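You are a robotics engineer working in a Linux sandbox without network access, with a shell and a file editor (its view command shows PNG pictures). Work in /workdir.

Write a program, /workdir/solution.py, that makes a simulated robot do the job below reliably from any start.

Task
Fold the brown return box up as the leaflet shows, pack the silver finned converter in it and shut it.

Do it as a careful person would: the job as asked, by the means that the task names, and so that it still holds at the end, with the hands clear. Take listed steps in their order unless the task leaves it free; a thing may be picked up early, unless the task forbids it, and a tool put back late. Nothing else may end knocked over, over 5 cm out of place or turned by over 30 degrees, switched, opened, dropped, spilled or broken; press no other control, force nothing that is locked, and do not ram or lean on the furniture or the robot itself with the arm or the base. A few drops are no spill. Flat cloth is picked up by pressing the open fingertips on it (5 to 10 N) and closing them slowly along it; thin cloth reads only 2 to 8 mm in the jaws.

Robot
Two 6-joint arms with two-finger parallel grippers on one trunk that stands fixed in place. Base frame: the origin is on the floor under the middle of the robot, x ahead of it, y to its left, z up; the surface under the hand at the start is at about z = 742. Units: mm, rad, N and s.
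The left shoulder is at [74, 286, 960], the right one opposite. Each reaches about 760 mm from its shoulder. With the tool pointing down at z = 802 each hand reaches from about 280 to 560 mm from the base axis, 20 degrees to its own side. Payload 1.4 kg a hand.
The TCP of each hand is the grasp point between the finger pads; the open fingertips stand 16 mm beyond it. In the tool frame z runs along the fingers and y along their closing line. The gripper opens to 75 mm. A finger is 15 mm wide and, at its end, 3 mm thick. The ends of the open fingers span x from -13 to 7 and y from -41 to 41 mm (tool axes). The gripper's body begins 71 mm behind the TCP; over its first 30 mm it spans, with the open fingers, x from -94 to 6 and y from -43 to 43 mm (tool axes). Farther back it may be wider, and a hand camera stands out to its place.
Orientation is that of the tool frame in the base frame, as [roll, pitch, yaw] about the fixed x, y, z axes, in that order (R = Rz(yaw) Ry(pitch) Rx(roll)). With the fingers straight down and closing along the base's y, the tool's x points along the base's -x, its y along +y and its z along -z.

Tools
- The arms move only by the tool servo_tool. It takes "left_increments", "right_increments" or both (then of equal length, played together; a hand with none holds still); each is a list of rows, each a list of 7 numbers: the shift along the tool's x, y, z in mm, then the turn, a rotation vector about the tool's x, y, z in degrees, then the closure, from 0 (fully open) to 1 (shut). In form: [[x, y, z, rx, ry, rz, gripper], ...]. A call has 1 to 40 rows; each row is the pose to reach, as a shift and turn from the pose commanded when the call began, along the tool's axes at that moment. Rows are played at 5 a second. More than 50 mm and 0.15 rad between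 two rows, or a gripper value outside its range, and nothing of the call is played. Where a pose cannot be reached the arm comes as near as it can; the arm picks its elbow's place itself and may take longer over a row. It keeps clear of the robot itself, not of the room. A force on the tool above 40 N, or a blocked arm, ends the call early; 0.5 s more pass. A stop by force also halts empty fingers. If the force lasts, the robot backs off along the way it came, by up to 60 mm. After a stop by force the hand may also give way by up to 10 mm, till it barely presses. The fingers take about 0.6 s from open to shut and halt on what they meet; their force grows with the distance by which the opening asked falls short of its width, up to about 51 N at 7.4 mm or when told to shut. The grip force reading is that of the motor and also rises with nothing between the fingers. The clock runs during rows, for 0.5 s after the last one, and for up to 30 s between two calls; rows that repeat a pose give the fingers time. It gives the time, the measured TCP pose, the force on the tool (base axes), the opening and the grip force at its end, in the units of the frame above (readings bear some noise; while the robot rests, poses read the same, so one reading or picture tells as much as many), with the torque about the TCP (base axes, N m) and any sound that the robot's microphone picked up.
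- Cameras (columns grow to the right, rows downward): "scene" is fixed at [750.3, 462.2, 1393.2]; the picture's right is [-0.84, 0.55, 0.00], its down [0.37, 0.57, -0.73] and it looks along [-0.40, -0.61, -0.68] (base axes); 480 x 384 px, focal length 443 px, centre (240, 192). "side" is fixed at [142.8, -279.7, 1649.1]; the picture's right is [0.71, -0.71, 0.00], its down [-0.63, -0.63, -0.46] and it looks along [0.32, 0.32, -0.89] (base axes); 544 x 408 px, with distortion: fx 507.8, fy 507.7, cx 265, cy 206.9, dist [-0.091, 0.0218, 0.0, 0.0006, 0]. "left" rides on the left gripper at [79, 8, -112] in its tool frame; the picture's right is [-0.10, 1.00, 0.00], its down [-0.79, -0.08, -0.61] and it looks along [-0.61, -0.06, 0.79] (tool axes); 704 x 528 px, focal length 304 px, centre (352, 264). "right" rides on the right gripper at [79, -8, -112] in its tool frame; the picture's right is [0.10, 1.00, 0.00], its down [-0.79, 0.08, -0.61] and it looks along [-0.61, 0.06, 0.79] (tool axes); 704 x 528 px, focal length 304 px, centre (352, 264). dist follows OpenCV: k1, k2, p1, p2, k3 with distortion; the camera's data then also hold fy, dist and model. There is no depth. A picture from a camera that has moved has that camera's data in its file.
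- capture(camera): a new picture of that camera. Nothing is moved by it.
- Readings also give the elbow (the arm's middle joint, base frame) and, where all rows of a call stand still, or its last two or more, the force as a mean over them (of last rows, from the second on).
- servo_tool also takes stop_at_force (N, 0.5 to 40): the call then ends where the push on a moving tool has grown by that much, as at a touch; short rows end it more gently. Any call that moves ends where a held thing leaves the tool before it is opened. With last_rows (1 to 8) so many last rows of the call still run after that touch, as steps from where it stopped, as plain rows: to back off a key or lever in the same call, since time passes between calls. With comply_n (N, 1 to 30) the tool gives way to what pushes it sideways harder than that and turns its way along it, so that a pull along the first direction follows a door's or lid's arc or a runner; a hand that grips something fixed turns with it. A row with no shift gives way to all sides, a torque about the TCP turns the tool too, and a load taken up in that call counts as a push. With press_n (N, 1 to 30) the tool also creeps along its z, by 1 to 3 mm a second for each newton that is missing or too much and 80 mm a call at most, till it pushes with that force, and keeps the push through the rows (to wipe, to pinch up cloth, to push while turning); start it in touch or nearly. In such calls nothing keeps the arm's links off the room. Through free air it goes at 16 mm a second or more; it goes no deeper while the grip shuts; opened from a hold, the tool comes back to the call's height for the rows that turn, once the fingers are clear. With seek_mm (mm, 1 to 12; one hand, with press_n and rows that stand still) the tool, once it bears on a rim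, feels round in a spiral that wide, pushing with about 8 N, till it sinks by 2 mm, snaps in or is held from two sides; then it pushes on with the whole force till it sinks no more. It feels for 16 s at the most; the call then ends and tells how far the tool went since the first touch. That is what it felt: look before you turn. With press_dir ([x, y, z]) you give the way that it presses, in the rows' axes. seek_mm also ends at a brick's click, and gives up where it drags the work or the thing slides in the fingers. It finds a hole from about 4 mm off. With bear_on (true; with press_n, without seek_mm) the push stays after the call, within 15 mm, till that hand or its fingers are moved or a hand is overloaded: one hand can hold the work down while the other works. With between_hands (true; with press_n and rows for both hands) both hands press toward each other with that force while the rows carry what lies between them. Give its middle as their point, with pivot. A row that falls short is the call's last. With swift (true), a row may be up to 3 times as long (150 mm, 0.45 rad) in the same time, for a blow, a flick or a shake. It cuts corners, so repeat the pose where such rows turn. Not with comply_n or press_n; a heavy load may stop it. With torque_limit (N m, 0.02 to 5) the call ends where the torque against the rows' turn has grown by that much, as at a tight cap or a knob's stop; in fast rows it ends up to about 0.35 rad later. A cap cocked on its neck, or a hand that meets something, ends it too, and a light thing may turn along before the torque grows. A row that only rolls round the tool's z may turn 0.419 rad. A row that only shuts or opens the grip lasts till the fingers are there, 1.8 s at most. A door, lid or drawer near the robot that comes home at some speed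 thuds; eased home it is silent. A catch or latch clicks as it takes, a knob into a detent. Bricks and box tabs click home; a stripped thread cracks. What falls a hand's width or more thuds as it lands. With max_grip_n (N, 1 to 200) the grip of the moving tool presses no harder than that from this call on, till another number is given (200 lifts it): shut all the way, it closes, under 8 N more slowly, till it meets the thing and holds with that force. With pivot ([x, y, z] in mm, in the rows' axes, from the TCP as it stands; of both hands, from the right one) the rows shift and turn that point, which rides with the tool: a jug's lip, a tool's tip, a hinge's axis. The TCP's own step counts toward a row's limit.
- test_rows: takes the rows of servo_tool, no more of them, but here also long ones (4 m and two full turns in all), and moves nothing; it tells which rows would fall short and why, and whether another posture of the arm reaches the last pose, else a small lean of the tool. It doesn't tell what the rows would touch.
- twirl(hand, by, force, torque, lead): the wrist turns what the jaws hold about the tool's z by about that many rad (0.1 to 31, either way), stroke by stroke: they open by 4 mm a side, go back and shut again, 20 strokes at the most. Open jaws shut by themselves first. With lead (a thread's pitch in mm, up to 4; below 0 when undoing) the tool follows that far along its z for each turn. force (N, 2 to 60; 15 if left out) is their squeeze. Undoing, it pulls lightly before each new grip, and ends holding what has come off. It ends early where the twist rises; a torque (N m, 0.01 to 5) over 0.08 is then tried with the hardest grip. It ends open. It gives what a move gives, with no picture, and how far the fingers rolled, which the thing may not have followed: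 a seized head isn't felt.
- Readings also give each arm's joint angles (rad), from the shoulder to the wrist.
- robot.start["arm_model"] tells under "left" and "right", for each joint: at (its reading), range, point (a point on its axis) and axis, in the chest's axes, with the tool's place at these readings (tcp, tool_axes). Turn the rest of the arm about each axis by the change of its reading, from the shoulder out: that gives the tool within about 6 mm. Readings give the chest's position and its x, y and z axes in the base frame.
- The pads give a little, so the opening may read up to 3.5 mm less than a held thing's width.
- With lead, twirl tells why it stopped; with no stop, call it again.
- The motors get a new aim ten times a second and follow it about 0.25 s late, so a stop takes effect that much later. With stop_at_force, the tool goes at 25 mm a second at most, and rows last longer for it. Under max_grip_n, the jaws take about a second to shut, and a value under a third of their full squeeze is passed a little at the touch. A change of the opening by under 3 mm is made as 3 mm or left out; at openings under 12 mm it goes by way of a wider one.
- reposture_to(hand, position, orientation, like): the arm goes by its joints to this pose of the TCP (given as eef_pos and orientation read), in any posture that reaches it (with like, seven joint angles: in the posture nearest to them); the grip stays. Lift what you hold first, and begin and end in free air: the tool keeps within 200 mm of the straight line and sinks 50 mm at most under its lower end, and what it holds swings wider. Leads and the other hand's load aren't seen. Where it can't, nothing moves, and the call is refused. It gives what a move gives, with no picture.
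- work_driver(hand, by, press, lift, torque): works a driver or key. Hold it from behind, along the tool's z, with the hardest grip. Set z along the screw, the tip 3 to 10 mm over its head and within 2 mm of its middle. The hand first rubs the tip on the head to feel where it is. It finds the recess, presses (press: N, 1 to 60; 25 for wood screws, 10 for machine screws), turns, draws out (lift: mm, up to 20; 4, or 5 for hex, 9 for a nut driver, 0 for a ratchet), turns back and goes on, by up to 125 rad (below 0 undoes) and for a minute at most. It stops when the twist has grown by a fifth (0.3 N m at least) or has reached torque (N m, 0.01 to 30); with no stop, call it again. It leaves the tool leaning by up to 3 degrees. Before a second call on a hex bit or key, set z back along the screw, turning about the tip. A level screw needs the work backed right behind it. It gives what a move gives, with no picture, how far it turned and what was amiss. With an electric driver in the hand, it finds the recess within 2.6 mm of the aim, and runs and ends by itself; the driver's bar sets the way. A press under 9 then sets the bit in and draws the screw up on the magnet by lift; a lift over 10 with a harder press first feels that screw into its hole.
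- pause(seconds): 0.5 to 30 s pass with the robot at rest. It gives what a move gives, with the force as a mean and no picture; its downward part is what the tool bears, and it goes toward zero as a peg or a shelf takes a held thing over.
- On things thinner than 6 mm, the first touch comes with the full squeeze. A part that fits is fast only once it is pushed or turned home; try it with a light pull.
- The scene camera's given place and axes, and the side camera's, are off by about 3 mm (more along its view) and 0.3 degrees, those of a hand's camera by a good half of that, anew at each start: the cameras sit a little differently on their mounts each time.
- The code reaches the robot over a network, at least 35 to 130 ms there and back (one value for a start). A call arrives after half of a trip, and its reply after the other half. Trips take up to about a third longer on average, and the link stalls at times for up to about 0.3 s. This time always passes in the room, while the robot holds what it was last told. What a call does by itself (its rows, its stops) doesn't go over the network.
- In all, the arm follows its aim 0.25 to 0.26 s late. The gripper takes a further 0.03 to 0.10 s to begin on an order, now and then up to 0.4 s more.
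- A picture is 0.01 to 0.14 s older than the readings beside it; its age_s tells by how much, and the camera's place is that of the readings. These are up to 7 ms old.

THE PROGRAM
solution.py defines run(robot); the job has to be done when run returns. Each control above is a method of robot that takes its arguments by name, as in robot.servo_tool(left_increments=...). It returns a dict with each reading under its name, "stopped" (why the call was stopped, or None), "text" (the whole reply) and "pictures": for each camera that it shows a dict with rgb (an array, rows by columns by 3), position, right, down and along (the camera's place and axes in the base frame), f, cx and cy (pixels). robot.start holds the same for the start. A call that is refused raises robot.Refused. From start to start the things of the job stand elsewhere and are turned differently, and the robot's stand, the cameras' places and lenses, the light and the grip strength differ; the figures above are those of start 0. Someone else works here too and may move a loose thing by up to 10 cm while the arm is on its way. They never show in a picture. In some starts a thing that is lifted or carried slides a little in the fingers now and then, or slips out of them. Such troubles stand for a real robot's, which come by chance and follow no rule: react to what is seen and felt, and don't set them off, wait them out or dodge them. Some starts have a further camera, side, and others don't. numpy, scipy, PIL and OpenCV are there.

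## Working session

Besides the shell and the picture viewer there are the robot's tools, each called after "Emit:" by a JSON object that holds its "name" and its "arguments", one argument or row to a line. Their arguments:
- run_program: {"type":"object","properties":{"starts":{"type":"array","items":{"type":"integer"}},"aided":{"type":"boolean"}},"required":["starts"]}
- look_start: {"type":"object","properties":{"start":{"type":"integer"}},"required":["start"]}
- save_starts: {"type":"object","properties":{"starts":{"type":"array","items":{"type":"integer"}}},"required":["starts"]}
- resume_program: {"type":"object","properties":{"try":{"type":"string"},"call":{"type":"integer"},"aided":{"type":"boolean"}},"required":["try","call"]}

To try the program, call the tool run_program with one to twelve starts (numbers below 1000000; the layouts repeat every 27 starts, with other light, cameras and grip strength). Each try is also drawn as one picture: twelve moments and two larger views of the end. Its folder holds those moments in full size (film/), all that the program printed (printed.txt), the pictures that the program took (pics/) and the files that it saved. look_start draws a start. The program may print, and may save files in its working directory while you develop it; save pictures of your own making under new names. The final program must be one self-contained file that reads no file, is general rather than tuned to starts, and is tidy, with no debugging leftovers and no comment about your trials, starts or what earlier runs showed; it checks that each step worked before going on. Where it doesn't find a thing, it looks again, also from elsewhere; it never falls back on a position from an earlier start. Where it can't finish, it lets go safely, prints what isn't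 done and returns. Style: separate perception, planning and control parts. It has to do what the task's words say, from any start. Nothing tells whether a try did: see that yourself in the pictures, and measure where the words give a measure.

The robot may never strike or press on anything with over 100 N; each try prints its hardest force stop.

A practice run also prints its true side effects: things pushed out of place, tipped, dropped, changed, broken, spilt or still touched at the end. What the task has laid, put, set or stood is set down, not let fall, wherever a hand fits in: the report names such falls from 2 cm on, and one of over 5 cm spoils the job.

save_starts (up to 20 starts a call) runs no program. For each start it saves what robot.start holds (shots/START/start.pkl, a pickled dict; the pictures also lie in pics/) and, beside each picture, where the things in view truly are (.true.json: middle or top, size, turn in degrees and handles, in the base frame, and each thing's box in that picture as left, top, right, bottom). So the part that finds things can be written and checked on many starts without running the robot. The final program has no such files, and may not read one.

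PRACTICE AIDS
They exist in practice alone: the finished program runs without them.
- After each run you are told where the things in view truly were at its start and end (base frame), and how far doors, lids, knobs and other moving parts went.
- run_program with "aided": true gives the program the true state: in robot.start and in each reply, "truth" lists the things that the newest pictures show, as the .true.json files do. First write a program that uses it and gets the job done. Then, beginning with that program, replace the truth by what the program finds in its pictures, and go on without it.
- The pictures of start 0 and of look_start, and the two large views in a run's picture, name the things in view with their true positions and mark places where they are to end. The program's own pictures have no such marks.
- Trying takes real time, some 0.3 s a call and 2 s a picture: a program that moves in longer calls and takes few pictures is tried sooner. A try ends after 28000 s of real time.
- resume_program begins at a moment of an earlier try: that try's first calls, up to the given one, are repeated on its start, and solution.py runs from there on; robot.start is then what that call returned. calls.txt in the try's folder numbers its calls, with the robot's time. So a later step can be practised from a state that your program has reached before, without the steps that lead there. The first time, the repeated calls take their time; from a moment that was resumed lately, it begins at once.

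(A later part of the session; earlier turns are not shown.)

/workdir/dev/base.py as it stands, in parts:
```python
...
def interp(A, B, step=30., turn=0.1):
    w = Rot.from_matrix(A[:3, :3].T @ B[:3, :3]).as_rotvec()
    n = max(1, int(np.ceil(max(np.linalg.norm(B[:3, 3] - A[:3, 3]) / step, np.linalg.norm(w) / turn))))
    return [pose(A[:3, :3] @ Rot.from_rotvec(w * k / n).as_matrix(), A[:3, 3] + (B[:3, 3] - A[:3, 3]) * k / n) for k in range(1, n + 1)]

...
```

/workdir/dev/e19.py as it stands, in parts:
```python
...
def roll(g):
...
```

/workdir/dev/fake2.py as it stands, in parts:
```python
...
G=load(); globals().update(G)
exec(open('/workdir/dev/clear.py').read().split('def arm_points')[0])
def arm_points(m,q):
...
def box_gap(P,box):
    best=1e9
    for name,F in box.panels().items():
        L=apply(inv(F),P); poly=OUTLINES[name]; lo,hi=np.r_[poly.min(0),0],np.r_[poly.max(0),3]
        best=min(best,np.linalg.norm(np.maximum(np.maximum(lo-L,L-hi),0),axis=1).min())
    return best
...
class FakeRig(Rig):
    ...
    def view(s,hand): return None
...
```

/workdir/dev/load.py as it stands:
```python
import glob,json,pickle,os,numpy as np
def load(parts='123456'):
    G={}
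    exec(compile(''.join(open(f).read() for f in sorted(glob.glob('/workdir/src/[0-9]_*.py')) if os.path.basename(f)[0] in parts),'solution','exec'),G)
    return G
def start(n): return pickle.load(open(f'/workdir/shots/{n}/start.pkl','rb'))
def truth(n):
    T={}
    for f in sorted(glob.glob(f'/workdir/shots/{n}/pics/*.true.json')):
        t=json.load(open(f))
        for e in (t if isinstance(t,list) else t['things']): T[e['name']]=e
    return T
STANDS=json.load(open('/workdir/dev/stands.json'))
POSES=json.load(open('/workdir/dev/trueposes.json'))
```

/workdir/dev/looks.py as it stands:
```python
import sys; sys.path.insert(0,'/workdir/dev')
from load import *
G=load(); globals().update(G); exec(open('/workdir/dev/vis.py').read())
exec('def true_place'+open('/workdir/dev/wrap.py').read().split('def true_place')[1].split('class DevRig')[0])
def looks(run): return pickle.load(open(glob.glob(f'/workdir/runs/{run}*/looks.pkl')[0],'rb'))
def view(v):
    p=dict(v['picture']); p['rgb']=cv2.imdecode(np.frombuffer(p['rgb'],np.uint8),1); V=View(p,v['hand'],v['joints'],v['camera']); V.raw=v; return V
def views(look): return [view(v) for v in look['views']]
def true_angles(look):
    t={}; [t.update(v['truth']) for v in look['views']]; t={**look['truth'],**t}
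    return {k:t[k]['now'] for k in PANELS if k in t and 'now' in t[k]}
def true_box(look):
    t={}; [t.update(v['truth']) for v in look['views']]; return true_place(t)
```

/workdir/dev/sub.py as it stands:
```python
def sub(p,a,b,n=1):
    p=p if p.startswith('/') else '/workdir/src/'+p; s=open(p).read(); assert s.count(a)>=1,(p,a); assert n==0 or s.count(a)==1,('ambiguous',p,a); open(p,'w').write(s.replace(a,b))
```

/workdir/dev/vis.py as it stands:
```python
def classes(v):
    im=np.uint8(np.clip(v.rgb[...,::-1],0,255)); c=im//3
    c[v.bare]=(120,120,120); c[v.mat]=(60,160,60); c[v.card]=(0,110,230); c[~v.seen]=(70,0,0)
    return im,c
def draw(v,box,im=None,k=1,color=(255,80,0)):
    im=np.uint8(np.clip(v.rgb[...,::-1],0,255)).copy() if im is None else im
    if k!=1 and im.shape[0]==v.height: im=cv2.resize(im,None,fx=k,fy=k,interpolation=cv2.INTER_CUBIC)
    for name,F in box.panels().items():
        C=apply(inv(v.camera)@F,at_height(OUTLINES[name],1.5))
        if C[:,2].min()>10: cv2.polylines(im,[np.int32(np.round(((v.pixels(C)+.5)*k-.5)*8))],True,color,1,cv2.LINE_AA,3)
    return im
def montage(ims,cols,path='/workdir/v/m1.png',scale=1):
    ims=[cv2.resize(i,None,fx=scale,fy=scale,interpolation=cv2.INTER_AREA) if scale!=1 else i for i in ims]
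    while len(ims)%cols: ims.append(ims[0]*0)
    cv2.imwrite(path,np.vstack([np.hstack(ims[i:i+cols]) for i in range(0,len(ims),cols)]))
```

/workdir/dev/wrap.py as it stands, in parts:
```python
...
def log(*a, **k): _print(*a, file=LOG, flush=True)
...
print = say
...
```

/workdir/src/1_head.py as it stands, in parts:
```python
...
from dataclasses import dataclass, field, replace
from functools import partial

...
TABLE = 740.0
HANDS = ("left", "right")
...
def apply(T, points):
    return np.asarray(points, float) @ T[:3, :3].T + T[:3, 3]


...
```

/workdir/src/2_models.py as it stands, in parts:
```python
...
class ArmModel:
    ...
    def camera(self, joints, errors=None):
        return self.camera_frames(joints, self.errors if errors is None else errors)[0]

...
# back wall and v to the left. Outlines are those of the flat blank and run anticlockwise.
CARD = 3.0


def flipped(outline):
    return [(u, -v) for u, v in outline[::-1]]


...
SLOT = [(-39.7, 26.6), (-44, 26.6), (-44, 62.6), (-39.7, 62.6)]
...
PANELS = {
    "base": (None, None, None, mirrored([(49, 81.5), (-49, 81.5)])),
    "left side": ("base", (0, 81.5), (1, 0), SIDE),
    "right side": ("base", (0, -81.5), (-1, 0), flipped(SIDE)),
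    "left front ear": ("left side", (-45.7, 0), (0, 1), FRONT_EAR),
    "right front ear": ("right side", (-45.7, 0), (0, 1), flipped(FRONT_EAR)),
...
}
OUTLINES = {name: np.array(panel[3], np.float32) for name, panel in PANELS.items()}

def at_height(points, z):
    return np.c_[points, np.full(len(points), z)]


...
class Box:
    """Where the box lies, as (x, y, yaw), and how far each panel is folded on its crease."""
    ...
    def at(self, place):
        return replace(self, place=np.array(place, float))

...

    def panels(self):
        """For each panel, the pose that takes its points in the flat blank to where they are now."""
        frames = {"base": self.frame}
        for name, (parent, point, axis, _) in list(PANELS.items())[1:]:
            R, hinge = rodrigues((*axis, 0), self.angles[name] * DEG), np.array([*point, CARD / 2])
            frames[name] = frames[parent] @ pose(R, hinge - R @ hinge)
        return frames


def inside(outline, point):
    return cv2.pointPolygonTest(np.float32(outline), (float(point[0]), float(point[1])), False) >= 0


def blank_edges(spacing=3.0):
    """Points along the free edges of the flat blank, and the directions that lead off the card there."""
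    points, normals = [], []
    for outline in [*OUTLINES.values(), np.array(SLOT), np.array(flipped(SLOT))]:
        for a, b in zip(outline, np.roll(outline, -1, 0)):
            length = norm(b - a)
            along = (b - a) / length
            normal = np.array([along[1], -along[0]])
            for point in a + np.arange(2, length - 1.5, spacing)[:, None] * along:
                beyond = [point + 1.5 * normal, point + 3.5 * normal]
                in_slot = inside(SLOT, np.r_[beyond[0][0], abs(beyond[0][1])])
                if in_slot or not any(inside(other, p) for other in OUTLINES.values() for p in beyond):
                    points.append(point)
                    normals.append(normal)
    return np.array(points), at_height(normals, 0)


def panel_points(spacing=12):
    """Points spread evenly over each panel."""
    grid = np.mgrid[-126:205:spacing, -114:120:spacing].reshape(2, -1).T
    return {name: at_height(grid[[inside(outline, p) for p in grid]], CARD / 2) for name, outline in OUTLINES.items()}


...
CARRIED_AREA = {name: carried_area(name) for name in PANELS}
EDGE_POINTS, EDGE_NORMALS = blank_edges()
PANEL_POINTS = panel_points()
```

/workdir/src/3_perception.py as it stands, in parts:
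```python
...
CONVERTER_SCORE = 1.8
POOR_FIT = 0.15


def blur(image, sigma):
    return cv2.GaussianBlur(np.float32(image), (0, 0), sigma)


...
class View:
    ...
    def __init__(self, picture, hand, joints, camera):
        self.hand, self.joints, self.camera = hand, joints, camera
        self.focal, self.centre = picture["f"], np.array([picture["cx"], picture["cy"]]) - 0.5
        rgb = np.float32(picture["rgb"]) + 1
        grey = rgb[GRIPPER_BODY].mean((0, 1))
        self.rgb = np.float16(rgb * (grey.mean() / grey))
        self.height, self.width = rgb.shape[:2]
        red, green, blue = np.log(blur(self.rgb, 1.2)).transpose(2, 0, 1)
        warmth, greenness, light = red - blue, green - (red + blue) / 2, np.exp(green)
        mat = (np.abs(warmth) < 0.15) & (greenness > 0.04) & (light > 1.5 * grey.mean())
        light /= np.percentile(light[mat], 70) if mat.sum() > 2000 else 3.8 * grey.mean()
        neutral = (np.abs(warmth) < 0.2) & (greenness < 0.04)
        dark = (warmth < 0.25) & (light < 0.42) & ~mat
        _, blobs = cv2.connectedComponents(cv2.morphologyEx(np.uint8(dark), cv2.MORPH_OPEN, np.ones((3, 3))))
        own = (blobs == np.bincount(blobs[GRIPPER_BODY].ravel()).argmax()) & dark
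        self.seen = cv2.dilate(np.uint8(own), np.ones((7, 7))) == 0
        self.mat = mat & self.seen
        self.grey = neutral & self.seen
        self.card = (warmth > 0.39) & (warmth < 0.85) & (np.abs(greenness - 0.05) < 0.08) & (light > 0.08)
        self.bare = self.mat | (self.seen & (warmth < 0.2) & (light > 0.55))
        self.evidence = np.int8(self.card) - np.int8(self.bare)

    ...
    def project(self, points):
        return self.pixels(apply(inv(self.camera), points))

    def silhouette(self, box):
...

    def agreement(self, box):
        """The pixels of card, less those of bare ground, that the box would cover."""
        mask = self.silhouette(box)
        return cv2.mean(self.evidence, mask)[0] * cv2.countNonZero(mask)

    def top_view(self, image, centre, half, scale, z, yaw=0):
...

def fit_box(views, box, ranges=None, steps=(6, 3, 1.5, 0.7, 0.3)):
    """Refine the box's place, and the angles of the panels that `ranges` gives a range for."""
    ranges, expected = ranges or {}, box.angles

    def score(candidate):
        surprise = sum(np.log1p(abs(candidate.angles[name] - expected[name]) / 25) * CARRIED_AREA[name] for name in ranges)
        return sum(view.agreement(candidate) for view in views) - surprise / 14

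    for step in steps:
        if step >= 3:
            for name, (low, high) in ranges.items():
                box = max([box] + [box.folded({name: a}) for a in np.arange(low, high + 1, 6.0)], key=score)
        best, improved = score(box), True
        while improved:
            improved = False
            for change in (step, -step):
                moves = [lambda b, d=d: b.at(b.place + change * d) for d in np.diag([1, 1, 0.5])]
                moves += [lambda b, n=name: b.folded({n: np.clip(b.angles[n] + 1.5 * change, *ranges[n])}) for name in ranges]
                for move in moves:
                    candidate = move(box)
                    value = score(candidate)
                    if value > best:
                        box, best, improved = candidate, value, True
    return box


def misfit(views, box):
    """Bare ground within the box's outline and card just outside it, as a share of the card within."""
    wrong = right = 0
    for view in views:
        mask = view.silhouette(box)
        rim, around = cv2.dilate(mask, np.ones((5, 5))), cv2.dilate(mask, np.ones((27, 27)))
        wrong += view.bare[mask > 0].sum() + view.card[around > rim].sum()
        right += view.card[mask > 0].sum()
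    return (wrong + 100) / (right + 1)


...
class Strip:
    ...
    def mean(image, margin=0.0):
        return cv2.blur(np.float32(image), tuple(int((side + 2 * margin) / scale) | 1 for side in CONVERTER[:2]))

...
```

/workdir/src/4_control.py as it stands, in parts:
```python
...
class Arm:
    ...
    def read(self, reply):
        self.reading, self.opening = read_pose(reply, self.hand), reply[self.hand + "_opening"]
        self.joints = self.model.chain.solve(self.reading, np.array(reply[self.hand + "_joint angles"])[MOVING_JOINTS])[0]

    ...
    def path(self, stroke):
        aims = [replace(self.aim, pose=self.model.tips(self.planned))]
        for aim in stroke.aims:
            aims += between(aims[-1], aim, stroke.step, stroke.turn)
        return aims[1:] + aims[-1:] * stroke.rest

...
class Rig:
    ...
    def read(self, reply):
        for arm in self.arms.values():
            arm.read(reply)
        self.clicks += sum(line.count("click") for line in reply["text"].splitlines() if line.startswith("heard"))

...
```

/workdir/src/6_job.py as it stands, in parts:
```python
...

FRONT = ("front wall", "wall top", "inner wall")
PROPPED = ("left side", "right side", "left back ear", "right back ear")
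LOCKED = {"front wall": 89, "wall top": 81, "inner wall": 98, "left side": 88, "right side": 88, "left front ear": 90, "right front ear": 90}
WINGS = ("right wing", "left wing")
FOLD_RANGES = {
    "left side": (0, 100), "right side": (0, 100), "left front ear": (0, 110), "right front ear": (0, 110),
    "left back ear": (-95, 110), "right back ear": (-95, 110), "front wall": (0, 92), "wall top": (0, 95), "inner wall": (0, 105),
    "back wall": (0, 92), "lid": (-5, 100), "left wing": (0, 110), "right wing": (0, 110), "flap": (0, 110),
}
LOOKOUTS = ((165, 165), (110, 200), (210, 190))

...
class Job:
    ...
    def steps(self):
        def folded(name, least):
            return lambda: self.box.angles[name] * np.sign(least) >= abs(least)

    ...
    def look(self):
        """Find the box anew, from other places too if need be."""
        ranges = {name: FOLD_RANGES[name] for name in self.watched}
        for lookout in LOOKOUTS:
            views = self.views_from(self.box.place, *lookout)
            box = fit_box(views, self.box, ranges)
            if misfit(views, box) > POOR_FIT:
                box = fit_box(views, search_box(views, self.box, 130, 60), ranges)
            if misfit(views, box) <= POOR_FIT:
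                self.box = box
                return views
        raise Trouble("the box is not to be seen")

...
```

View /workdir/v/m1.png

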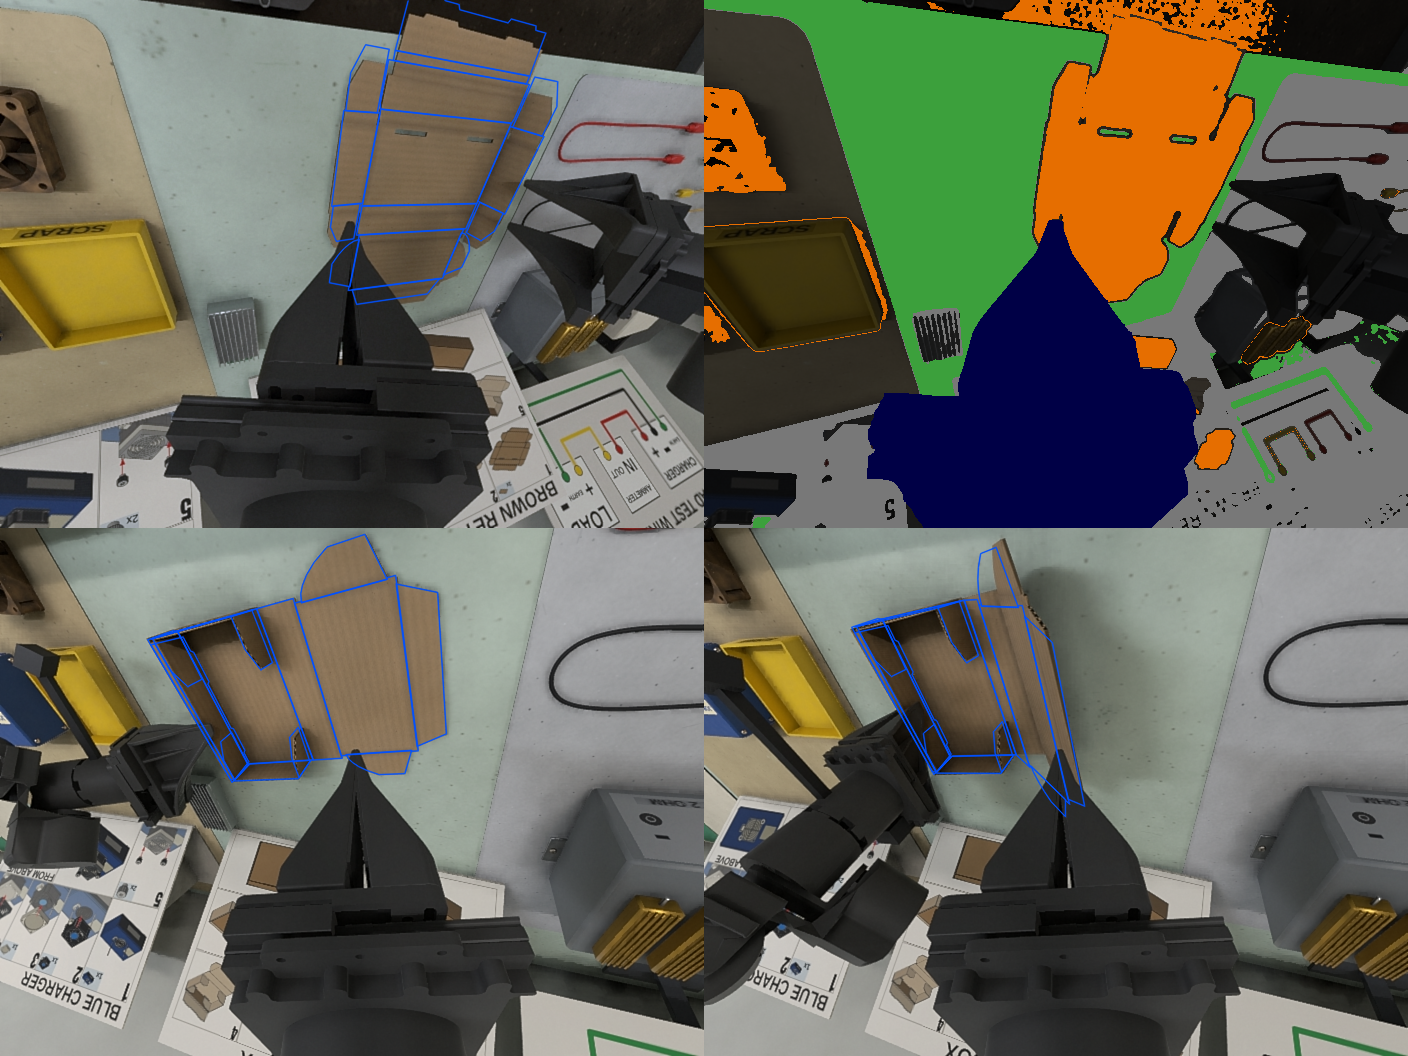

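```bash
cd /workdir; cat > /tmp/a.py <<'P'
exec(open('/workdir/dev/looks.py').read())
ims=[]
def crop(v,box,im,k=2):
    c=v.project(apply(box.frame,[(10,0,20)]))[0]; x,y=int(np.clip(c[0]-130,0,704-260)),int(np.clip(c[1]-130,0,528-260))
    return cv2.resize(im[y:y+260,x:x+260],None,fx=1.8,fy=1.8,interpolation=cv2.INTER_CUBIC)
A=[];B=[]
for run,i in (('069_start39',42),('069_start39',36),('069_start39',49)):
    L=looks(run); v=views(L[i])[0]; box=Box(*L[i]['after'])
    rgb=np.float32(v.rgb); lg=np.log(blur(rgb.mean(-1),0.8)+6)
    g=np.hypot(cv2.Sobel(lg,cv2.CV_32F,1,0),cv2.Sobel(lg,cv2.CV_32F,0,1))/8
    A.append(crop(v,box,np.uint8(np.clip((rgb[...,::-1]/255)**0.6*255,0,255)))); B.append(crop(v,box,cv2.cvtColor(np.uint8(np.clip(g/0.08,0,1)*255),cv2.COLOR_GRAY2BGR)))
montage(A+B,3)
# floor statistics
for run in ('069_start52','069_start32','069_start33','069_start41','069_start36','069_start53'):
    L=looks(run); S=pickle.load(open(f'/workdir/runs/{run}/state_0.pkl','rb'))
    l=[l for l in L if l['kind']=='look'][3]
    for v in views(l):
        red, green, blue = np.log(blur(v.rgb, 1.2)).transpose(2, 0, 1); light=np.exp(green); light/=np.percentile(light[v.mat],70)
        yy,xx=np.mgrid[:528,:704]; d=np.stack([(xx-v.centre[0])/v.focal,(yy-v.centre[1])/v.focal,np.ones_like(xx)],-1)@v.camera[:3,:3].T
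        t=(TABLE-v.camera[2,3])/d[...,2]; X=v.camera[0,3]+t*d[...,0]
        m=(X<S['strip']['front']-5)&(t>0)&v.seen&(cv2.dilate(v.silhouette(Box(*l['after'])),np.ones((15,15)))==0)
        sil=v.silhouette(Box(*l['after']))>0
        if m.sum()>100: print(run,v.hand,m.sum(),'floor light',np.percentile(light[m],(5,50,95,99)).round(2),'card-like',(v.card&m).sum(), np.percentile(light[m&v.card],(50,99)).round(2) if (m&v.card).any() else '', 'card',np.percentile(light[sil&v.card],(1,5,50)).round(2))
P
python3 /tmp/a.py
```

```text
069_start52 left 8592 floor light [0.25 0.29 0.37 0.53] card-like 160 [0.31 0.36] card [0.43 0.48 0.61]
069_start32 left 8775 floor light [0.27 0.3  0.41 0.58] card-like 157 [0.3  0.37] card [0.42 0.46 0.61]
069_start33 left 36306 floor light [0.1  0.18 0.3  0.43] card-like 6185 [0.14 0.27] card [0.48 0.57 0.64]
069_start33 right 38704 floor light [0.13 0.2  0.24 0.41] card-like 3732 [0.13 0.17] card [0.28 0.53 0.64]
069_start36 left 10260 floor light [0.25 0.29 0.41 0.54] card-like 174 [0.28 0.34] card [0.46 0.5  0.63]
```

View /workdir/v/m1.png

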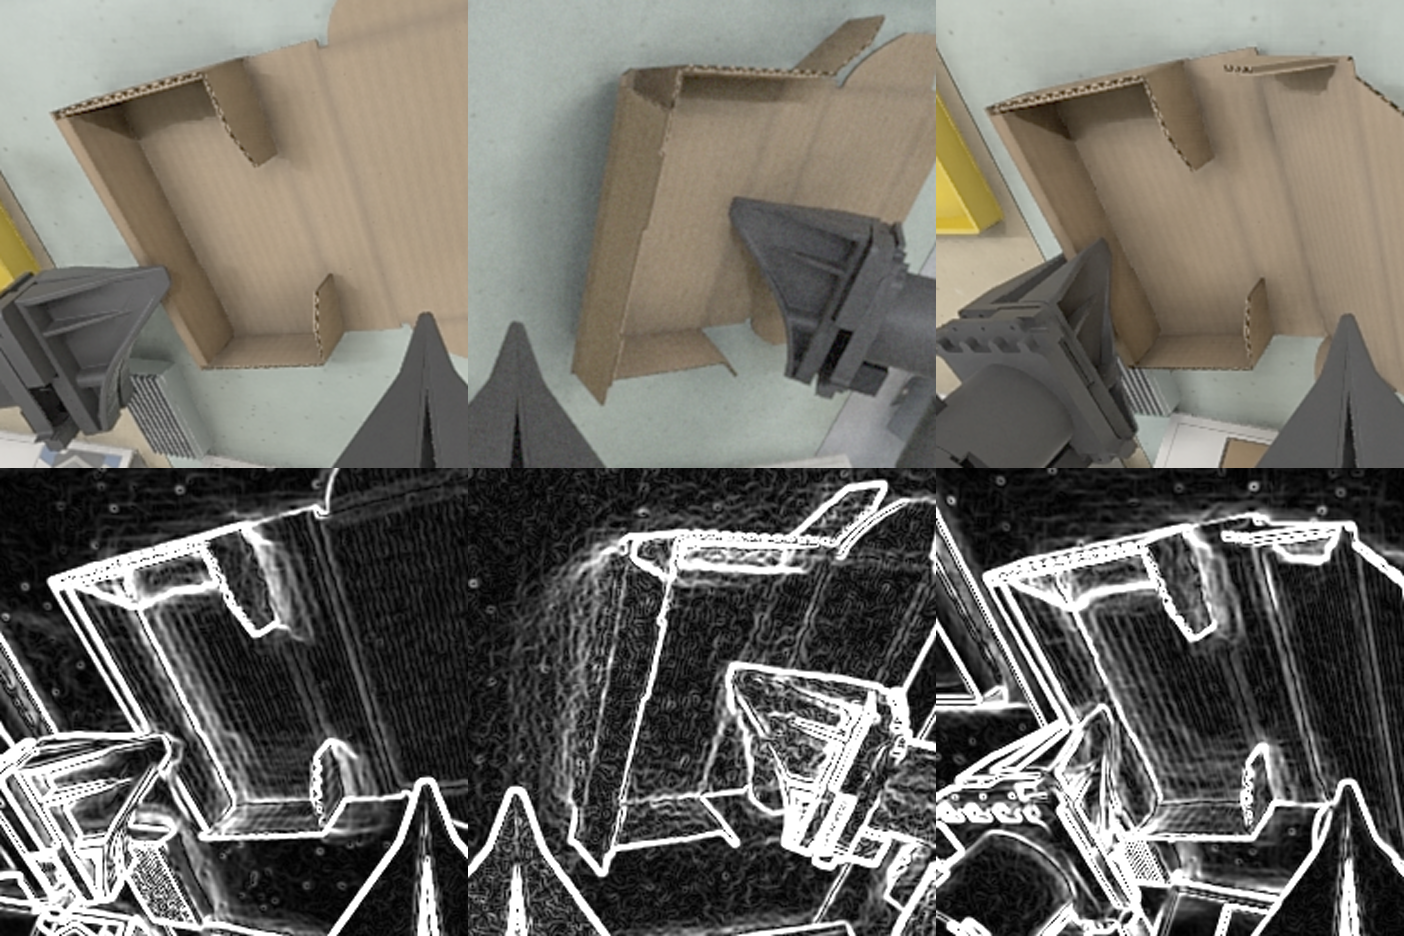

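```bash
cd /workdir; cat > /tmp/a.py <<'P'
exec(open('/workdir/dev/looks.py').read())
import matplotlib
P
cat > /tmp/a.py <<'P'
exec(open('/workdir/dev/looks.py').read())
yy,xx=np.mgrid[:528,:704]
for run in ('069_start52','069_start32','069_start33','069_start41','069_start36','069_start53','069_start39'):
    L=looks(run); S=pickle.load(open(f'/workdir/runs/{run}/state_0.pkl','rb'))
    F={'left':[],'right':[]};C={'left':[],'right':[]}
    for l in [l for l in L if l['kind']=='look'][3::3]:
      for v in views(l):
        red, green, blue = np.log(blur(v.rgb, 1.2)).transpose(2, 0, 1); light=np.exp(green); light/=np.percentile(light[v.mat],70); w=red-blue; g=green-(red+blue)/2
        d=np.stack([(xx-v.centre[0])/v.focal,(yy-v.centre[1])/v.focal,np.ones_like(xx)],-1)@v.camera[:3,:3].T
        t=(TABLE-v.camera[2,3])/d[...,2]; X=v.camera[0,3]+t*d[...,0]; sil=v.silhouette(Box(*l['after']))
        m=(X<S['strip']['front']-5)&(t>0)&v.seen&(cv2.dilate(sil,np.ones((35,35)))==0)&v.card
        F[v.hand].append(np.c_[light[m],w[m],g[m]])
        if misfit([v],Box(*l['after']))<.03:
            m=(cv2.erode(sil,np.ones((7,7)))>0)&(w>0.25)&(light<0.4); C[v.hand].append(np.c_[light[m],w[m],g[m]])
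    for h in HANDS:
        f=np.vstack(F[h]+[np.zeros((0,3))]); c=np.vstack(C[h]+[np.zeros((0,3))])
        print(run[-2:],h[0],'floor',len(f),len(f) and np.percentile(f,(10,50,90),axis=0).T.round(2).tolist(),'| dark card',len(c),len(c) and np.percentile(c,(10,50,90),axis=0).T.round(2).tolist())
P
python3 /tmp/a.py
```

```text
52 l floor 42347 [[0.11, 0.13, 0.15], [0.4, 0.42, 0.46], [0.01, 0.03, 0.06]] | dark card 226 [[0.27, 0.32, 0.38], [0.27, 0.35, 0.41], [-0.0, 0.02, 0.03]]
52 r floor 18956 [[0.11, 0.13, 0.16], [0.4, 0.43, 0.49], [0.02, 0.04, 0.06]] | dark card 0 0
32 l floor 47218 [[0.11, 0.13, 0.14], [0.4, 0.43, 0.49], [0.02, 0.04, 0.06]] | dark card 180 [[0.32, 0.36, 0.4], [0.27, 0.33, 0.44], [0.03, 0.04, 0.06]]
32 r floor 23941 [[0.11, 0.13, 0.15], [0.4, 0.43, 0.49], [0.01, 0.03, 0.06]] | dark card 0 0
33 l floor 37734 [[0.1, 0.14, 0.17], [0.39, 0.42, 0.48], [-0.0, 0.03, 0.07]] | dark card 5817 [[0.2, 0.34, 0.39], [0.31, 0.47, 0.61], [0.02, 0.06, 0.08]]
33 r floor 34906 [[0.12, 0.13, 0.16], [0.39, 0.41, 0.44], [0.02, 0.03, 0.05]] | dark card 20006 [[0.2, 0.32, 0.38], [0.34, 0.48, 0.6], [0.03, 0.05, 0.07]]
41 l floor 0 0 | dark card 16272 [[0.17, 0.3, 0.38], [0.48, 0.59, 0.72], [0.05, 0.08, 0.11]]
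41 r floor 0 0 | dark card 8924 [[0.25, 0.36, 0.39], [0.4, 0.5, 0.58], [0.04, 0.06, 0.09]]
36 l floor 1101 [[0.12, 0.28, 0.31], [0.4, 0.45, 0.56], [0.02, 0.07, 0.12]] | dark card 33106 [[0.21, 0.32, 0.38], [0.49, 0.6, 0.71], [0.04, 0.06, 0.09]]
36 r floor 1788 [[0.13, 0.17, 0.18], [0.39, 0.4, 0.42], [0.01, 0.03, 0.05]] | dark card 15964 [[0.24, 0.35, 0.39], [0.43, 0.5, 0.58], [0.04, 0.06, 0.09]]
53 l floor 0 0 | dark card 12290 [[0.2, 0.34, 0.39], [0.41, 0.55, 0.61], [0.04, 0.07, 0.09]]
53 r floor 0 0 | dark card 16161 [[0.22, 0.33, 0.39], [0.41, 0.54, 0.63], [0.04, 0.06, 0.09]]
39 l floor 0 0 | dark card 47733 [[0.19, 0.31, 0.38], [0.48, 0.57, 0.75], [0.04, 0.07, 0.09]]
39 r floor 0 0 | dark card 14016 [[0.29, 0.35, 0.39], [0.43, 0.52, 0.59], [0.04, 0.08, 0.1]]
```

```bash
cd /workdir; cp -r src /workdir/dev/src_bak_ctx12; python3 - <<'P'
import sys; sys.path.insert(0,'/workdir/dev')
from sub import sub
s=open('src/2_models.py').read()
a=s.index('def blank_edges'); b=s.index('def panel_points')
s=s[:a]+'''def outline_points(outline, spacing):
    """Points along an outline, the directions that lead out of it there, and whether the blank ends there."""
    for a, b in zip(outline, np.roll(outline, -1, 0)):
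        length = norm(b - a)
        along = (b - a) / length
        normal = np.array([along[1], -along[0]])
        for point in a + np.arange(2, length - 1.5, spacing)[:, None] * along:
            beyond = [point + 1.5 * normal, point + 3.5 * normal]
            in_slot = inside(SLOT, np.r_[beyond[0][0], abs(beyond[0][1])])
            yield point, normal, in_slot or not any(inside(other, p) for other in OUTLINES.values() for p in beyond)


def blank_edges():
    """Points along the free edges of the flat blank, and the directions that lead off the card there."""
    outlines = [*OUTLINES.values(), np.array(SLOT), np.array(flipped(SLOT))]
    points, normals = zip(*[(point, normal) for outline in outlines for point, normal, free in outline_points(outline, 3) if free])
    return np.array(points), at_height(normals, 0)


def panel_edges():
    """Points on the creases and cut edges of both faces of all panels.

    Gives the panels' numbers, the points, the normals of the face and of the edge there, and which lie on creases."""
    rows = []
    for number, (name, (parent, hinge, axis, _)) in enumerate(PANELS.items()):
        for point, normal, _ in outline_points(OUTLINES[name], EDGE_SPACING):
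            on_crease = parent is not None and abs((point - hinge) @ (axis[1], -axis[0])) < 0.1
            carries = any(panel[0] == name and inside(OUTLINES[child], point + 1.5 * normal) for child, panel in PANELS.items())
            if not carries:
                rows += [(number, (*point, z), (0, 0, face), (*normal, 0), on_crease) for z, face in ((0, -1), (CARD, 1))]
    return [np.array(column) for column in zip(*rows)]


def panel_map():
    """The panel's number at each millimetre of the flat blank, counted from MAP_CORNER, or -1."""
    numbers = np.full((260, 360), -1, np.int8)
    for number, outline in enumerate(OUTLINES.values()):
        cv2.fillPoly(numbers, [np.int32(np.round(outline - MAP_CORNER))], number)
    return numbers


'''+s[b:]
s=s.replace("CARD = 3.0\n","CARD = 3.0\nEDGE_SPACING = 6\nMAP_CORNER = np.array([-140, -130])\n")
s=s.replace("PANEL_POINTS = panel_points()","PANEL_POINTS = panel_points()\nPANEL_EDGES = panel_edges()\nPANEL_MAP = panel_map()")
s=s.replace('''    def panels(self):
''','''    @cached_property
    def panels(self):
''')
s=s.replace('''        return frames


def inside''','''        return frames

    def edges_seen_from(self, eye):
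        """The points of the cut edges and folded creases that no panel hides from the eye, and their directions."""
        number, points, faces, normals, on_crease = PANEL_EDGES
        frames = np.array(list(self.panels.values()))
        R, t = frames[:, :3, :3], frames[:, :3, 3]
        eyes = np.einsum("pji,pj->pi", R, eye - t)
        rays, sharp = eyes[number] - points, np.abs(list(self.angles.values()))[number] > 20
        face_shows, cut_shows = (rays * faces).sum(1) > 0, (rays * normals).sum(1) > 0
        shows = np.where(on_crease, face_shows & sharp, face_shows | cut_shows)
        number, points, normals = number[shows], points[shows], normals[shows]
        placed = np.einsum("nij,nj->ni", R[number], points) + t[number]
        local = (placed - t[:, None]) @ R
        share = (CARD / 2 - local[..., 2]) / (eyes[:, None, 2] - local[..., 2] + 1e-9)
        panel, point = np.nonzero((share > 0.008) & (share < 1))
        hits = local[panel, point, :2] + share[panel, point, None] * (eyes[panel, :2] - local[panel, point, :2])
        u, v = np.clip(hits - MAP_CORNER + 0.5, 0, np.array(PANEL_MAP.shape[::-1]) - 1).astype(int).T
        clear = np.ones(len(placed), bool)
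        clear[point[(PANEL_MAP[v, u] == panel) & (panel != number[point])]] = False
        return placed[clear], np.einsum("nij,nj->ni", R[number], normals[:, [1, 0, 2]] * (-1, 1, 0))[clear]


def inside''')
open('src/2_models.py','w').write(s)
sub('1_head.py','from functools import partial','from functools import cached_property, partial')
import re,glob
for f in glob.glob('src/[0-9]_*.py')+['dev/vis.py']+glob.glob('dev/fake2.py')+glob.glob('dev/clear.py'):
    t=open(f).read()
    if '.panels()' in t: open(f,'w').write(t.replace('.panels()','.panels'))
sub('3_perception.py','''        self.card = (warmth > 0.39) & (warmth < 0.85) & (np.abs(greenness - 0.05) < 0.08) & (light > 0.08)
''','''        brown = (warmth > np.interp(light, (0.18, 0.28), (0.56, 0.39))) & (warmth < 0.9)
        self.card = brown & (np.abs(greenness - 0.05) < 0.08) & (light > 0.08)
        self.clear_of_hands = cv2.dilate(np.uint8(dark & (cv2.dilate(np.uint8(self.card), np.ones((3, 3))) == 0)), np.ones((7, 7))) == 0
''')
sub('3_perception.py','''    def agreement(self, box):
        """The pixels of card, less those of bare ground, that the box would cover."""
        mask = self.silhouette(box)
        return cv2.mean(self.evidence, mask)[0] * cv2.countNonZero(mask)
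''','''    @cached_property
    def edges(self):
        """How clearly an edge runs through each pixel: as a vector at twice its normal's angle, and whether that can be told."""
        light = np.log(blur(np.float32(self.rgb).mean(-1), 0.9) + 8)
        slope = (cv2.Sobel(light, cv2.CV_32F, 1, 0) + 1j * cv2.Sobel(light, cv2.CV_32F, 0, 1)) / 8
        doubled = slope ** 2 / (np.abs(slope) ** 2 + FAINT_EDGE ** 2)
        return blur(np.dstack([doubled.real, doubled.imag, np.ones_like(light)]) * self.clear_of_hands[..., None], 0.8)

    def agreement(self, box):
        """The pixels of card, less those of bare ground, that the box would cover, and the edges found where it has its own."""
        mask = self.silhouette(box)
        points, directions = box.edges_seen_from(self.camera[:3, 3])
        pixels = self.project(points)
        along = (self.project(points + EDGE_SPACING * directions) - pixels) @ (1, 1j)
        cos, sin, known = cv2.remap(self.edges, np.float32(pixels[None]), None, cv2.INTER_LINEAR)[0].T
        found = -((cos - 1j * sin) * along ** 2).real / (np.abs(along) ** 2 + 1e-6) - EDGE_DOUBT * known
        return cv2.mean(self.evidence, mask)[0] * cv2.countNonZero(mask) + EDGE_WEIGHT * found @ np.minimum(np.abs(along), 12)
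''')
sub('3_perception.py','POOR_FIT = 0.15\n','POOR_FIT = 0.15\nFAINT_EDGE, EDGE_DOUBT, EDGE_WEIGHT = 0.025, 0.3, 4\nSURPRISE = 14\n')
s=open('src/3_perception.py').read()
a=s.index('def fit_box'); b=s.index('def misfit')
s=s[:a]+'''def fit_box(views, box, names=(), steps=(6, 3, 1.5, 0.7, 0.3)):
    """Refine the box's place and the angles of the named panels. Creases in a row may also trade angles."""
    expected = box.angles
    folds = [{name: 1} for name in names] + [{a: 1, b: -1} for row in (FRONT, BACK) for a, b in combinations(row, 2) if {a, b} <= set(names)]

    def score(candidate):
        surprise = sum(np.log1p(abs(candidate.angles[name] - expected[name]) / 25) * CARRIED_AREA[name] for name in names)
        return sum(view.agreement(candidate) for view in views) - surprise / SURPRISE

    def refolded(box, fold, change):
        angles = {name: box.angles[name] + way * change for name, way in fold.items()}
        return [box.folded(angles)] if all(FOLD_RANGES[name][0] <= a <= FOLD_RANGES[name][1] for name, a in angles.items()) else []

    def climb(box, steps, folds):
        best = score(box)
        for step in steps:
            before = None
            while box is not before:
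                before = box
                for change in (step, -step):
                    moves = [lambda b, d=d: [b.at(b.place + change * d)] for d in np.diag([1, 1, 0.5])]
                    for move in moves + [partial(refolded, fold=fold, change=1.5 * change) for fold in folds]:
                        for candidate in move(box):
                            value = score(candidate)
                            if value > best:
                                box, best = candidate, value
        return box

    for coarse in (steps[:3], steps[1:3]) if names else ():
        box = climb(box, coarse, [])
        for fold in folds:
            box = max([b for change in range(-200, 201, 4) for b in refolded(box, fold, change)] or [box], key=score)
        box = climb(box, steps[1:3], folds)
    return climb(box, steps[2:] if names else steps, folds)


'''+s[b:]
open('src/3_perception.py','w').write(s)
sub('1_head.py','from functools import cached_property, partial\n','from functools import cached_property, partial\nfrom itertools import combinations\n')
s=open('src/6_job.py').read()
a=s.index('FOLD_RANGES = {'); b=s.index('LOOKOUTS =')
blk=s[a:b]; s=s[:a]+s[b:]
s=s.replace('FRONT = ("front wall", "wall top", "inner wall")\n','')
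s=s.replace('''        ranges = {name: FOLD_RANGES[name] for name in self.watched}
''','').replace(', ranges)',', self.watched)')
open('src/6_job.py','w').write(s)
blk='''FRONT = ("front wall", "wall top", "inner wall")
BACK = ("back wall", "lid", "flap")
FOLD_RANGES = {
    "left side": (0, 100), "right side": (0, 100), "left front ear": (0, 140), "right front ear": (0, 140),
    "left back ear": (-95, 115), "right back ear": (-95, 115), "front wall": (0, 92), "wall top": (0, 100), "inner wall": (0, 110),
    "back wall": (0, 92), "lid": (-8, 100), "left wing": (0, 112), "right wing": (0, 112), "flap": (0, 110),
}
'''
sub('2_models.py','OUTLINES = {name',blk+'OUTLINES = {name')
P
cat > dev/evalfit.py <<'P'
import sys,time
exec(open('/workdir/dev/looks.py').read())
for a in sys.argv[1:]:
    if '=' in a: k,v=a.split('='); G[k]=eval(v)
runs=[a for a in sys.argv[1:] if '=' not in a]
SHORT = {n: ''.join(w[0] for w in n.split()) for n in PANELS}; SHORT.update(flap='fl', lid='lid')
E={}; T=[]
for run in runs:
    run,*rng=run.split(':'); L=looks(run); lo,hi=(int(rng[0]),int(rng[1])) if rng else (0,999)
    for i,l in enumerate(L):
        if l['kind']!='look' or not l['watched'] or not lo<=i<=hi: continue
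        ta=true_angles(l); fresh={}; [fresh.update(v['truth']) for v in l['views']]
        before=Box(*l['before'])
        if G.get('CHANGED') and i and 'after' in L[i-1] and L[i-1]['after'][1]==before.angles: continue
        start=before.folded({k:a for k,a in ta.items() if k not in l['watched']})
        V=views(l); t=time.time(); box=fit_box(V,start,l['watched']); T.append(time.time()-t)
        err={k:box.angles[k]-fresh[k]['now'] for k in l['watched'] if k in fresh}
        for k,e in err.items(): E.setdefault(SHORT[k],[]).append((e,l['after'][1][k]-fresh[k]['now']))
        m=misfit(V,box)
        if max(map(abs,err.values()),default=0)>G.get('SHOW',7) or m>0.035: print(run[-2:],i,'misfit %.3f'%m,' '.join('%s %.0f/%.0f(%.0f)'%(SHORT[k],box.angles[k],fresh[k]['now'],before.angles[k]) for k in err if abs(err[k])>4))
print('time %.2f'%np.mean(T))
print(' | '.join('%s n%d %.1f,%.1f (old %.1f,%.1f)'%(k,len(e),*np.percentile(np.abs(e)[:,0],(50,90)),*np.percentile(np.abs(e)[:,1],(50,90))) for k,e in ((k,np.array(e)) for k,e in E.items())))
P
export OMP_NUM_THREADS=1; (python3 dev/evalfit.py 069_start39 CHANGED=1 > /tmp/e1 2>&1 &  python3 dev/evalfit.py 069_start36 CHANGED=1 > /tmp/e2 2>&1; wait); cat /tmp/e1 /tmp/e2
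```

```text
39 45 misfit 0.082 bw 44/5(43) lid -0/48(0)
39 47 misfit 0.264 bw 42/6(42) rw 88/84(88)
39 49 misfit 0.103 bw 20/6(36) lw 88/84(88)
time 1.13
ls n5 0.8,1.4 (old 1.2,1.5) | rs n5 0.8,1.3 (old 2.6,3.0) | rfe n1 0.5,0.5 (old 3.4,3.4) | rbe n4 2.9,3.2 (old 0.5,6.1) | lfe n1 0.1,0.1 (old 3.4,3.4) | lbe n6 0.9,1.9 (old 0.9,5.7) | fw n3 0.3,1.4 (old 0.2,1.4) | wt n3 1.7,3.3 (old 1.7,1.7) | iw n2 2.5,3.4 (old 3.0,4.2) | bw n3 36.4,38.1 (old 30.5,36.4) | lid n1 48.5,48.5 (old 46.9,46.9) | rw n1 4.3,4.3 (old 23.8,23.8) | lw n1 5.0,5.0 (old 4.7,4.7)
36 41 misfit 0.060 bw 43/-0(43) lid -0/50(-0)
36 47 misfit 0.123 bw 22/0(42) lw 76/84(88)
time 1.25
ls n7 0.8,1.9 (old 1.3,1.6) | rs n5 1.0,4.8 (old 1.5,2.4) | rfe n1 0.5,0.5 (old 2.9,2.9) | rbe n4 1.6,5.0 (old 5.2,13.8) | lfe n2 1.4,2.5 (old 1.9,3.2) | lbe n6 0.3,2.4 (old 3.4,11.3) | fw n3 0.3,0.5 (old 0.2,0.4) | wt n3 0.2,1.0 (old 1.4,1.6) | iw n2 0.9,1.3 (old 0.9,1.3) | bw n2 32.4,41.0 (old 41.9,42.1) | lid n1 50.3,50.3 (old 50.3,50.3) | lw n1 7.3,7.3 (old 10.9,10.9)
```

```bash
cd /workdir; python3 - <<'P'
import sys; sys.path.insert(0,'/workdir/dev')
from sub import sub
s=open('src/3_perception.py').read()
a=s.index('def fit_box'); b=s.index('def misfit')
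s=s[:a]+'''def fit_box(views, box, names=(), steps=(6, 3, 1.5, 0.7, 0.3)):
    """Refine the box's place and the angles of the named panels. Two creases in a row are also tried together."""
    expected = box.angles
    pairs = [pair for row in (FRONT, BACK) for pair in combinations(row, 2) if set(pair) <= set(names)]

    def score(candidate):
        surprise = sum(np.log1p(abs(candidate.angles[name] - expected[name]) / 25) * CARRIED_AREA[name] for name in names)
        return sum(view.agreement(candidate) for view in views) - surprise / SURPRISE

    def moved(box, change, way):
        return box.at(box.place + change * way)

    def refolded(box, change, ways):
        return box.folded({name: np.clip(box.angles[name] + change * way, *FOLD_RANGES[name]) for name, way in ways.items()})

    slides = [partial(moved, way=way) for way in np.diag([1, 1, 0.5])]
    folds = [partial(refolded, ways=ways) for ways in [{name: 1.5} for name in names] + [{a: 1.5, b: -1.5} for a, b in pairs]]

    def climb(box, steps, moves):
        best = score(box)
        for step in steps:
            before = None
            while box is not before:
                before = box
                for change, move in product((step, -step), moves):
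                    candidate = move(box, change)
                    value = score(candidate)
                    if value > best:
                        box, best = candidate, value
        return box

    def scan(box, group, step):
        grid = product(*(np.arange(*FOLD_RANGES[name], step) for name in group))
        return max([box] + [box.folded(dict(zip(group, angles))) for angles in grid], key=score)

    box = climb(box, steps[:3], slides)
    for _ in range(2 if names else 0):
        for name in names:
            box = scan(box, [name], 4.0)
        box = climb(box, steps[1:3], slides + folds)
        for pair in pairs:
            if misfit(views, box) > CLOSE_FIT:
                box = max(box, climb(scan(box, pair, 7.0), steps[1:3], slides + folds), key=score)
    return climb(box, steps[3:], slides + folds)


'''+s[b:]
s=s.replace('POOR_FIT = 0.15\n','CLOSE_FIT, POOR_FIT = 0.025, 0.15\n')
open('src/3_perception.py','w').write(s)
sub('1_head.py','import combinations','import combinations, product')
sub('/workdir/dev/evalfit.py',"        start=before.folded","        if G.get('NOEXP') and i and 'after' in L[i-1]: before=before.folded({k:a for k,a in true_angles(L[i-1]).items()})\n        start=before.folded")
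P
export OMP_NUM_THREADS=1; (python3 dev/evalfit.py 069_start39 069_start53 069_start52 CHANGED=1 NOEXP=1 > /tmp/e1 2>&1 &  python3 dev/evalfit.py 069_start36 069_start33 069_start41 069_start32 CHANGED=1 NOEXP=1 > /tmp/e2 2>&1; wait); cat /tmp/e1 /tmp/e2
```

```text
39 23 misfit 0.016 rfe -1/85(-1)
39 24 misfit 0.015 rs 72/81(72) rbe -29/-46(-1)
39 27 misfit 0.008 ls 64/70(70) lfe -1/85(-1)
39 28 misfit 0.009 ls 71/82(70) lbe -43/-51(-1)
39 37 misfit 0.010 wt 41/79(33) iw 7/100(4)
39 40 misfit 0.005 lbe 2/26(-38)
53 17 misfit 0.013 rfe -1/85(-1)
53 18 misfit 0.015 rs 74/83(71) rbe -64/-71(-1)
53 21 misfit 0.010 lfe -1/57(-1)
53 23 misfit 0.010 ls 72/82(70) lbe -55/-64(-1)
53 28 misfit 0.008 fw 35/27(1) wt 0/22(0)
53 33 misfit 0.017 wt 74/51(19) iw 1/27(0)
53 36 misfit 0.018 wt 10/17(51) iw 22/15(27)
53 39 misfit 0.023 fw 81/53(52) wt 26/47(17) iw 20/55(15)
time 1.92
ls n16 0.9,8.8 (old 1.2,1.7) | rs n11 1.3,8.8 (old 1.9,3.0) | rfe n2 85.9,86.1 (old 3.4,3.4) | rbe n7 2.6,11.1 (old 1.0,4.8) | lfe n3 58.1,80.4 (old 3.4,3.6) | lbe n13 1.2,9.3 (old 1.5,3.9) | fw n9 1.4,12.2 (old 1.2,4.0) | wt n9 7.2,26.1 (old 5.4,19.9) | iw n6 16.8,63.5 (old 13.9,25.5) | bw n3 0.4,4.2 (old 30.5,36.4) | lid n1 6.1,6.1 (old 46.9,46.9) | rw n1 0.0,0.0 (old 23.8,23.8) | lw n1 0.5,0.5 (old 4.7,4.7)
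36 20 misfit 0.007 rs 65/70(70) rfe 0/85(-1)
36 21 misfit 0.007 rs 71/83(70) rbe -62/-72(-1)
36 24 misfit 0.008 lfe -1/47(-1)
36 26 misfit 0.004 ls 73/82(70) lbe -46/-56(-1)
36 32 misfit 0.006 iw 1/8(1)
36 33 misfit 0.008 wt 40/79(33) iw 8/99(8)
36 41 misfit 0.236 lid 20/50(-0)
33 17 misfit 0.008 rfe 1/85(0)
33 18 misfit 0.008 rs 72/82(61) rbe -64/-73(1)
33 21 misfit 0.007 lfe -1/54(-1)
33 22 misfit 0.005 lfe 0/85(54)
33 23 misfit 0.004 ls 74/81(70) lbe -51/-60(-1)
33 36 misfit 0.015 iw 33/39(8) rs 44/66(83)
33 39 misfit 0.011 wt 2/14(53) iw 27/20(39)
41 24 misfit 0.017 rfe -1/85(-1)
41 25 misfit 0.014 rs 74/82(70) rbe -62/-71(-1)
41 28 misfit 0.014 lfe -1/46(-1)
41 30 misfit 0.009 ls 71/82(70) lbe -46/-54(-1)
41 37 misfit 0.015 fw 83/53(52) wt 32/53(31) iw 14/52(4)
41 41 misfit 0.266 fw 56/24(53) wt 42/-7(42) iw 66/76(66) ls 76/50(78) rs 76/70(78) lbe -3/-28(-34)
41 43 misfit 0.125 fw 53/33(53) wt 42/1(42) iw 66/75(66) ls 16/50(16) rs 43/70(42) lbe 28/-28(28)
time 1.87
ls n26 0.8,9.9 (old 1.4,27.4) | rs n19 0.9,13.7 (old 2.3,11.9) | rfe n3 85.3,85.6 (old 3.3,3.4) | rbe n10 0.8,10.0 (old 2.0,9.2) | lfe n6 47.6,70.1 (old 2.1,3.5) | lbe n19 1.1,13.4 (old 4.1,37.1) | fw n14 1.7,27.4 (old 0.9,5.7) | wt n14 3.1,40.5 (old 4.6,49.7) | iw n11 6.5,38.0 (old 11.9,57.1) | bw n2 1.2,2.0 (old 41.9,42.1) | lid n1 30.2,30.2 (old 50.3,50.3) | lw n1 0.2,0.2 (old 10.9,10.9)
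```

```bash
cd /workdir; cat > /tmp/a.py <<'P'
exec(open('/workdir/dev/looks.py').read())
def crop(v,box,im,k=1.8):
    c=v.project(apply(box.frame,[(-10,0,20)]))[0]; x,y=int(np.clip(c[0]-130,0,704-260)),int(np.clip(c[1]-130,0,528-260))
    return im[int(y*k):int(y*k)+468,int(x*k):int(x*k)+468]
A=[];B=[]
for run,i,name in (('069_start39',23,'right front ear'),('069_start39',27,'left front ear'),('069_start39',37,'inner wall')):
    L=looks(run); v=views(L[i])[0]; box=Box(*L[i]['after']).folded(true_angles(L[i])); box=fit_box([v],box)
    im=cv2.resize(np.uint8(np.clip((np.float32(v.rgb)[...,::-1]/255)**0.6*255,0,255)),None,fx=1.8,fy=1.8,interpolation=cv2.INTER_CUBIC)
    A.append(crop(v,box,im).copy())
    p,d=box.edges_seen_from(v.camera[:3,3])
    for q in v.project(p): cv2.circle(im,tuple(np.int32((q+.5)*1.8*8)),10,(255,0,0),-1,cv2.LINE_AA,3)
    im[cv2.resize(np.uint8(~v.clear_of_hands),im.shape[1::-1])>0]//=2
    B.append(crop(v,box,im))
    print(name,[int(v.agreement(box.folded({name:a}))-v.agreement(box)) for a in range(0,120,7)])
montage(A+B,3)
P
python3 /tmp/a.py
```

```text
right front ear [-86, -239, -295, -305, -315, -303, -285, -262, -229, -198, -149, -149, -27, -90, -102, -166, -191, -240]
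left front ear [-144, -244, -301, -318, -315, -311, -287, -269, -235, -192, -130, -115, -27, -143, -214, -278, -312, -367]
inner wall [-515, -435, -356, 2, 2, -60, -106, -88, -159, -128, -55, -40, -62, -45, 11, -152, -162, -271]
```

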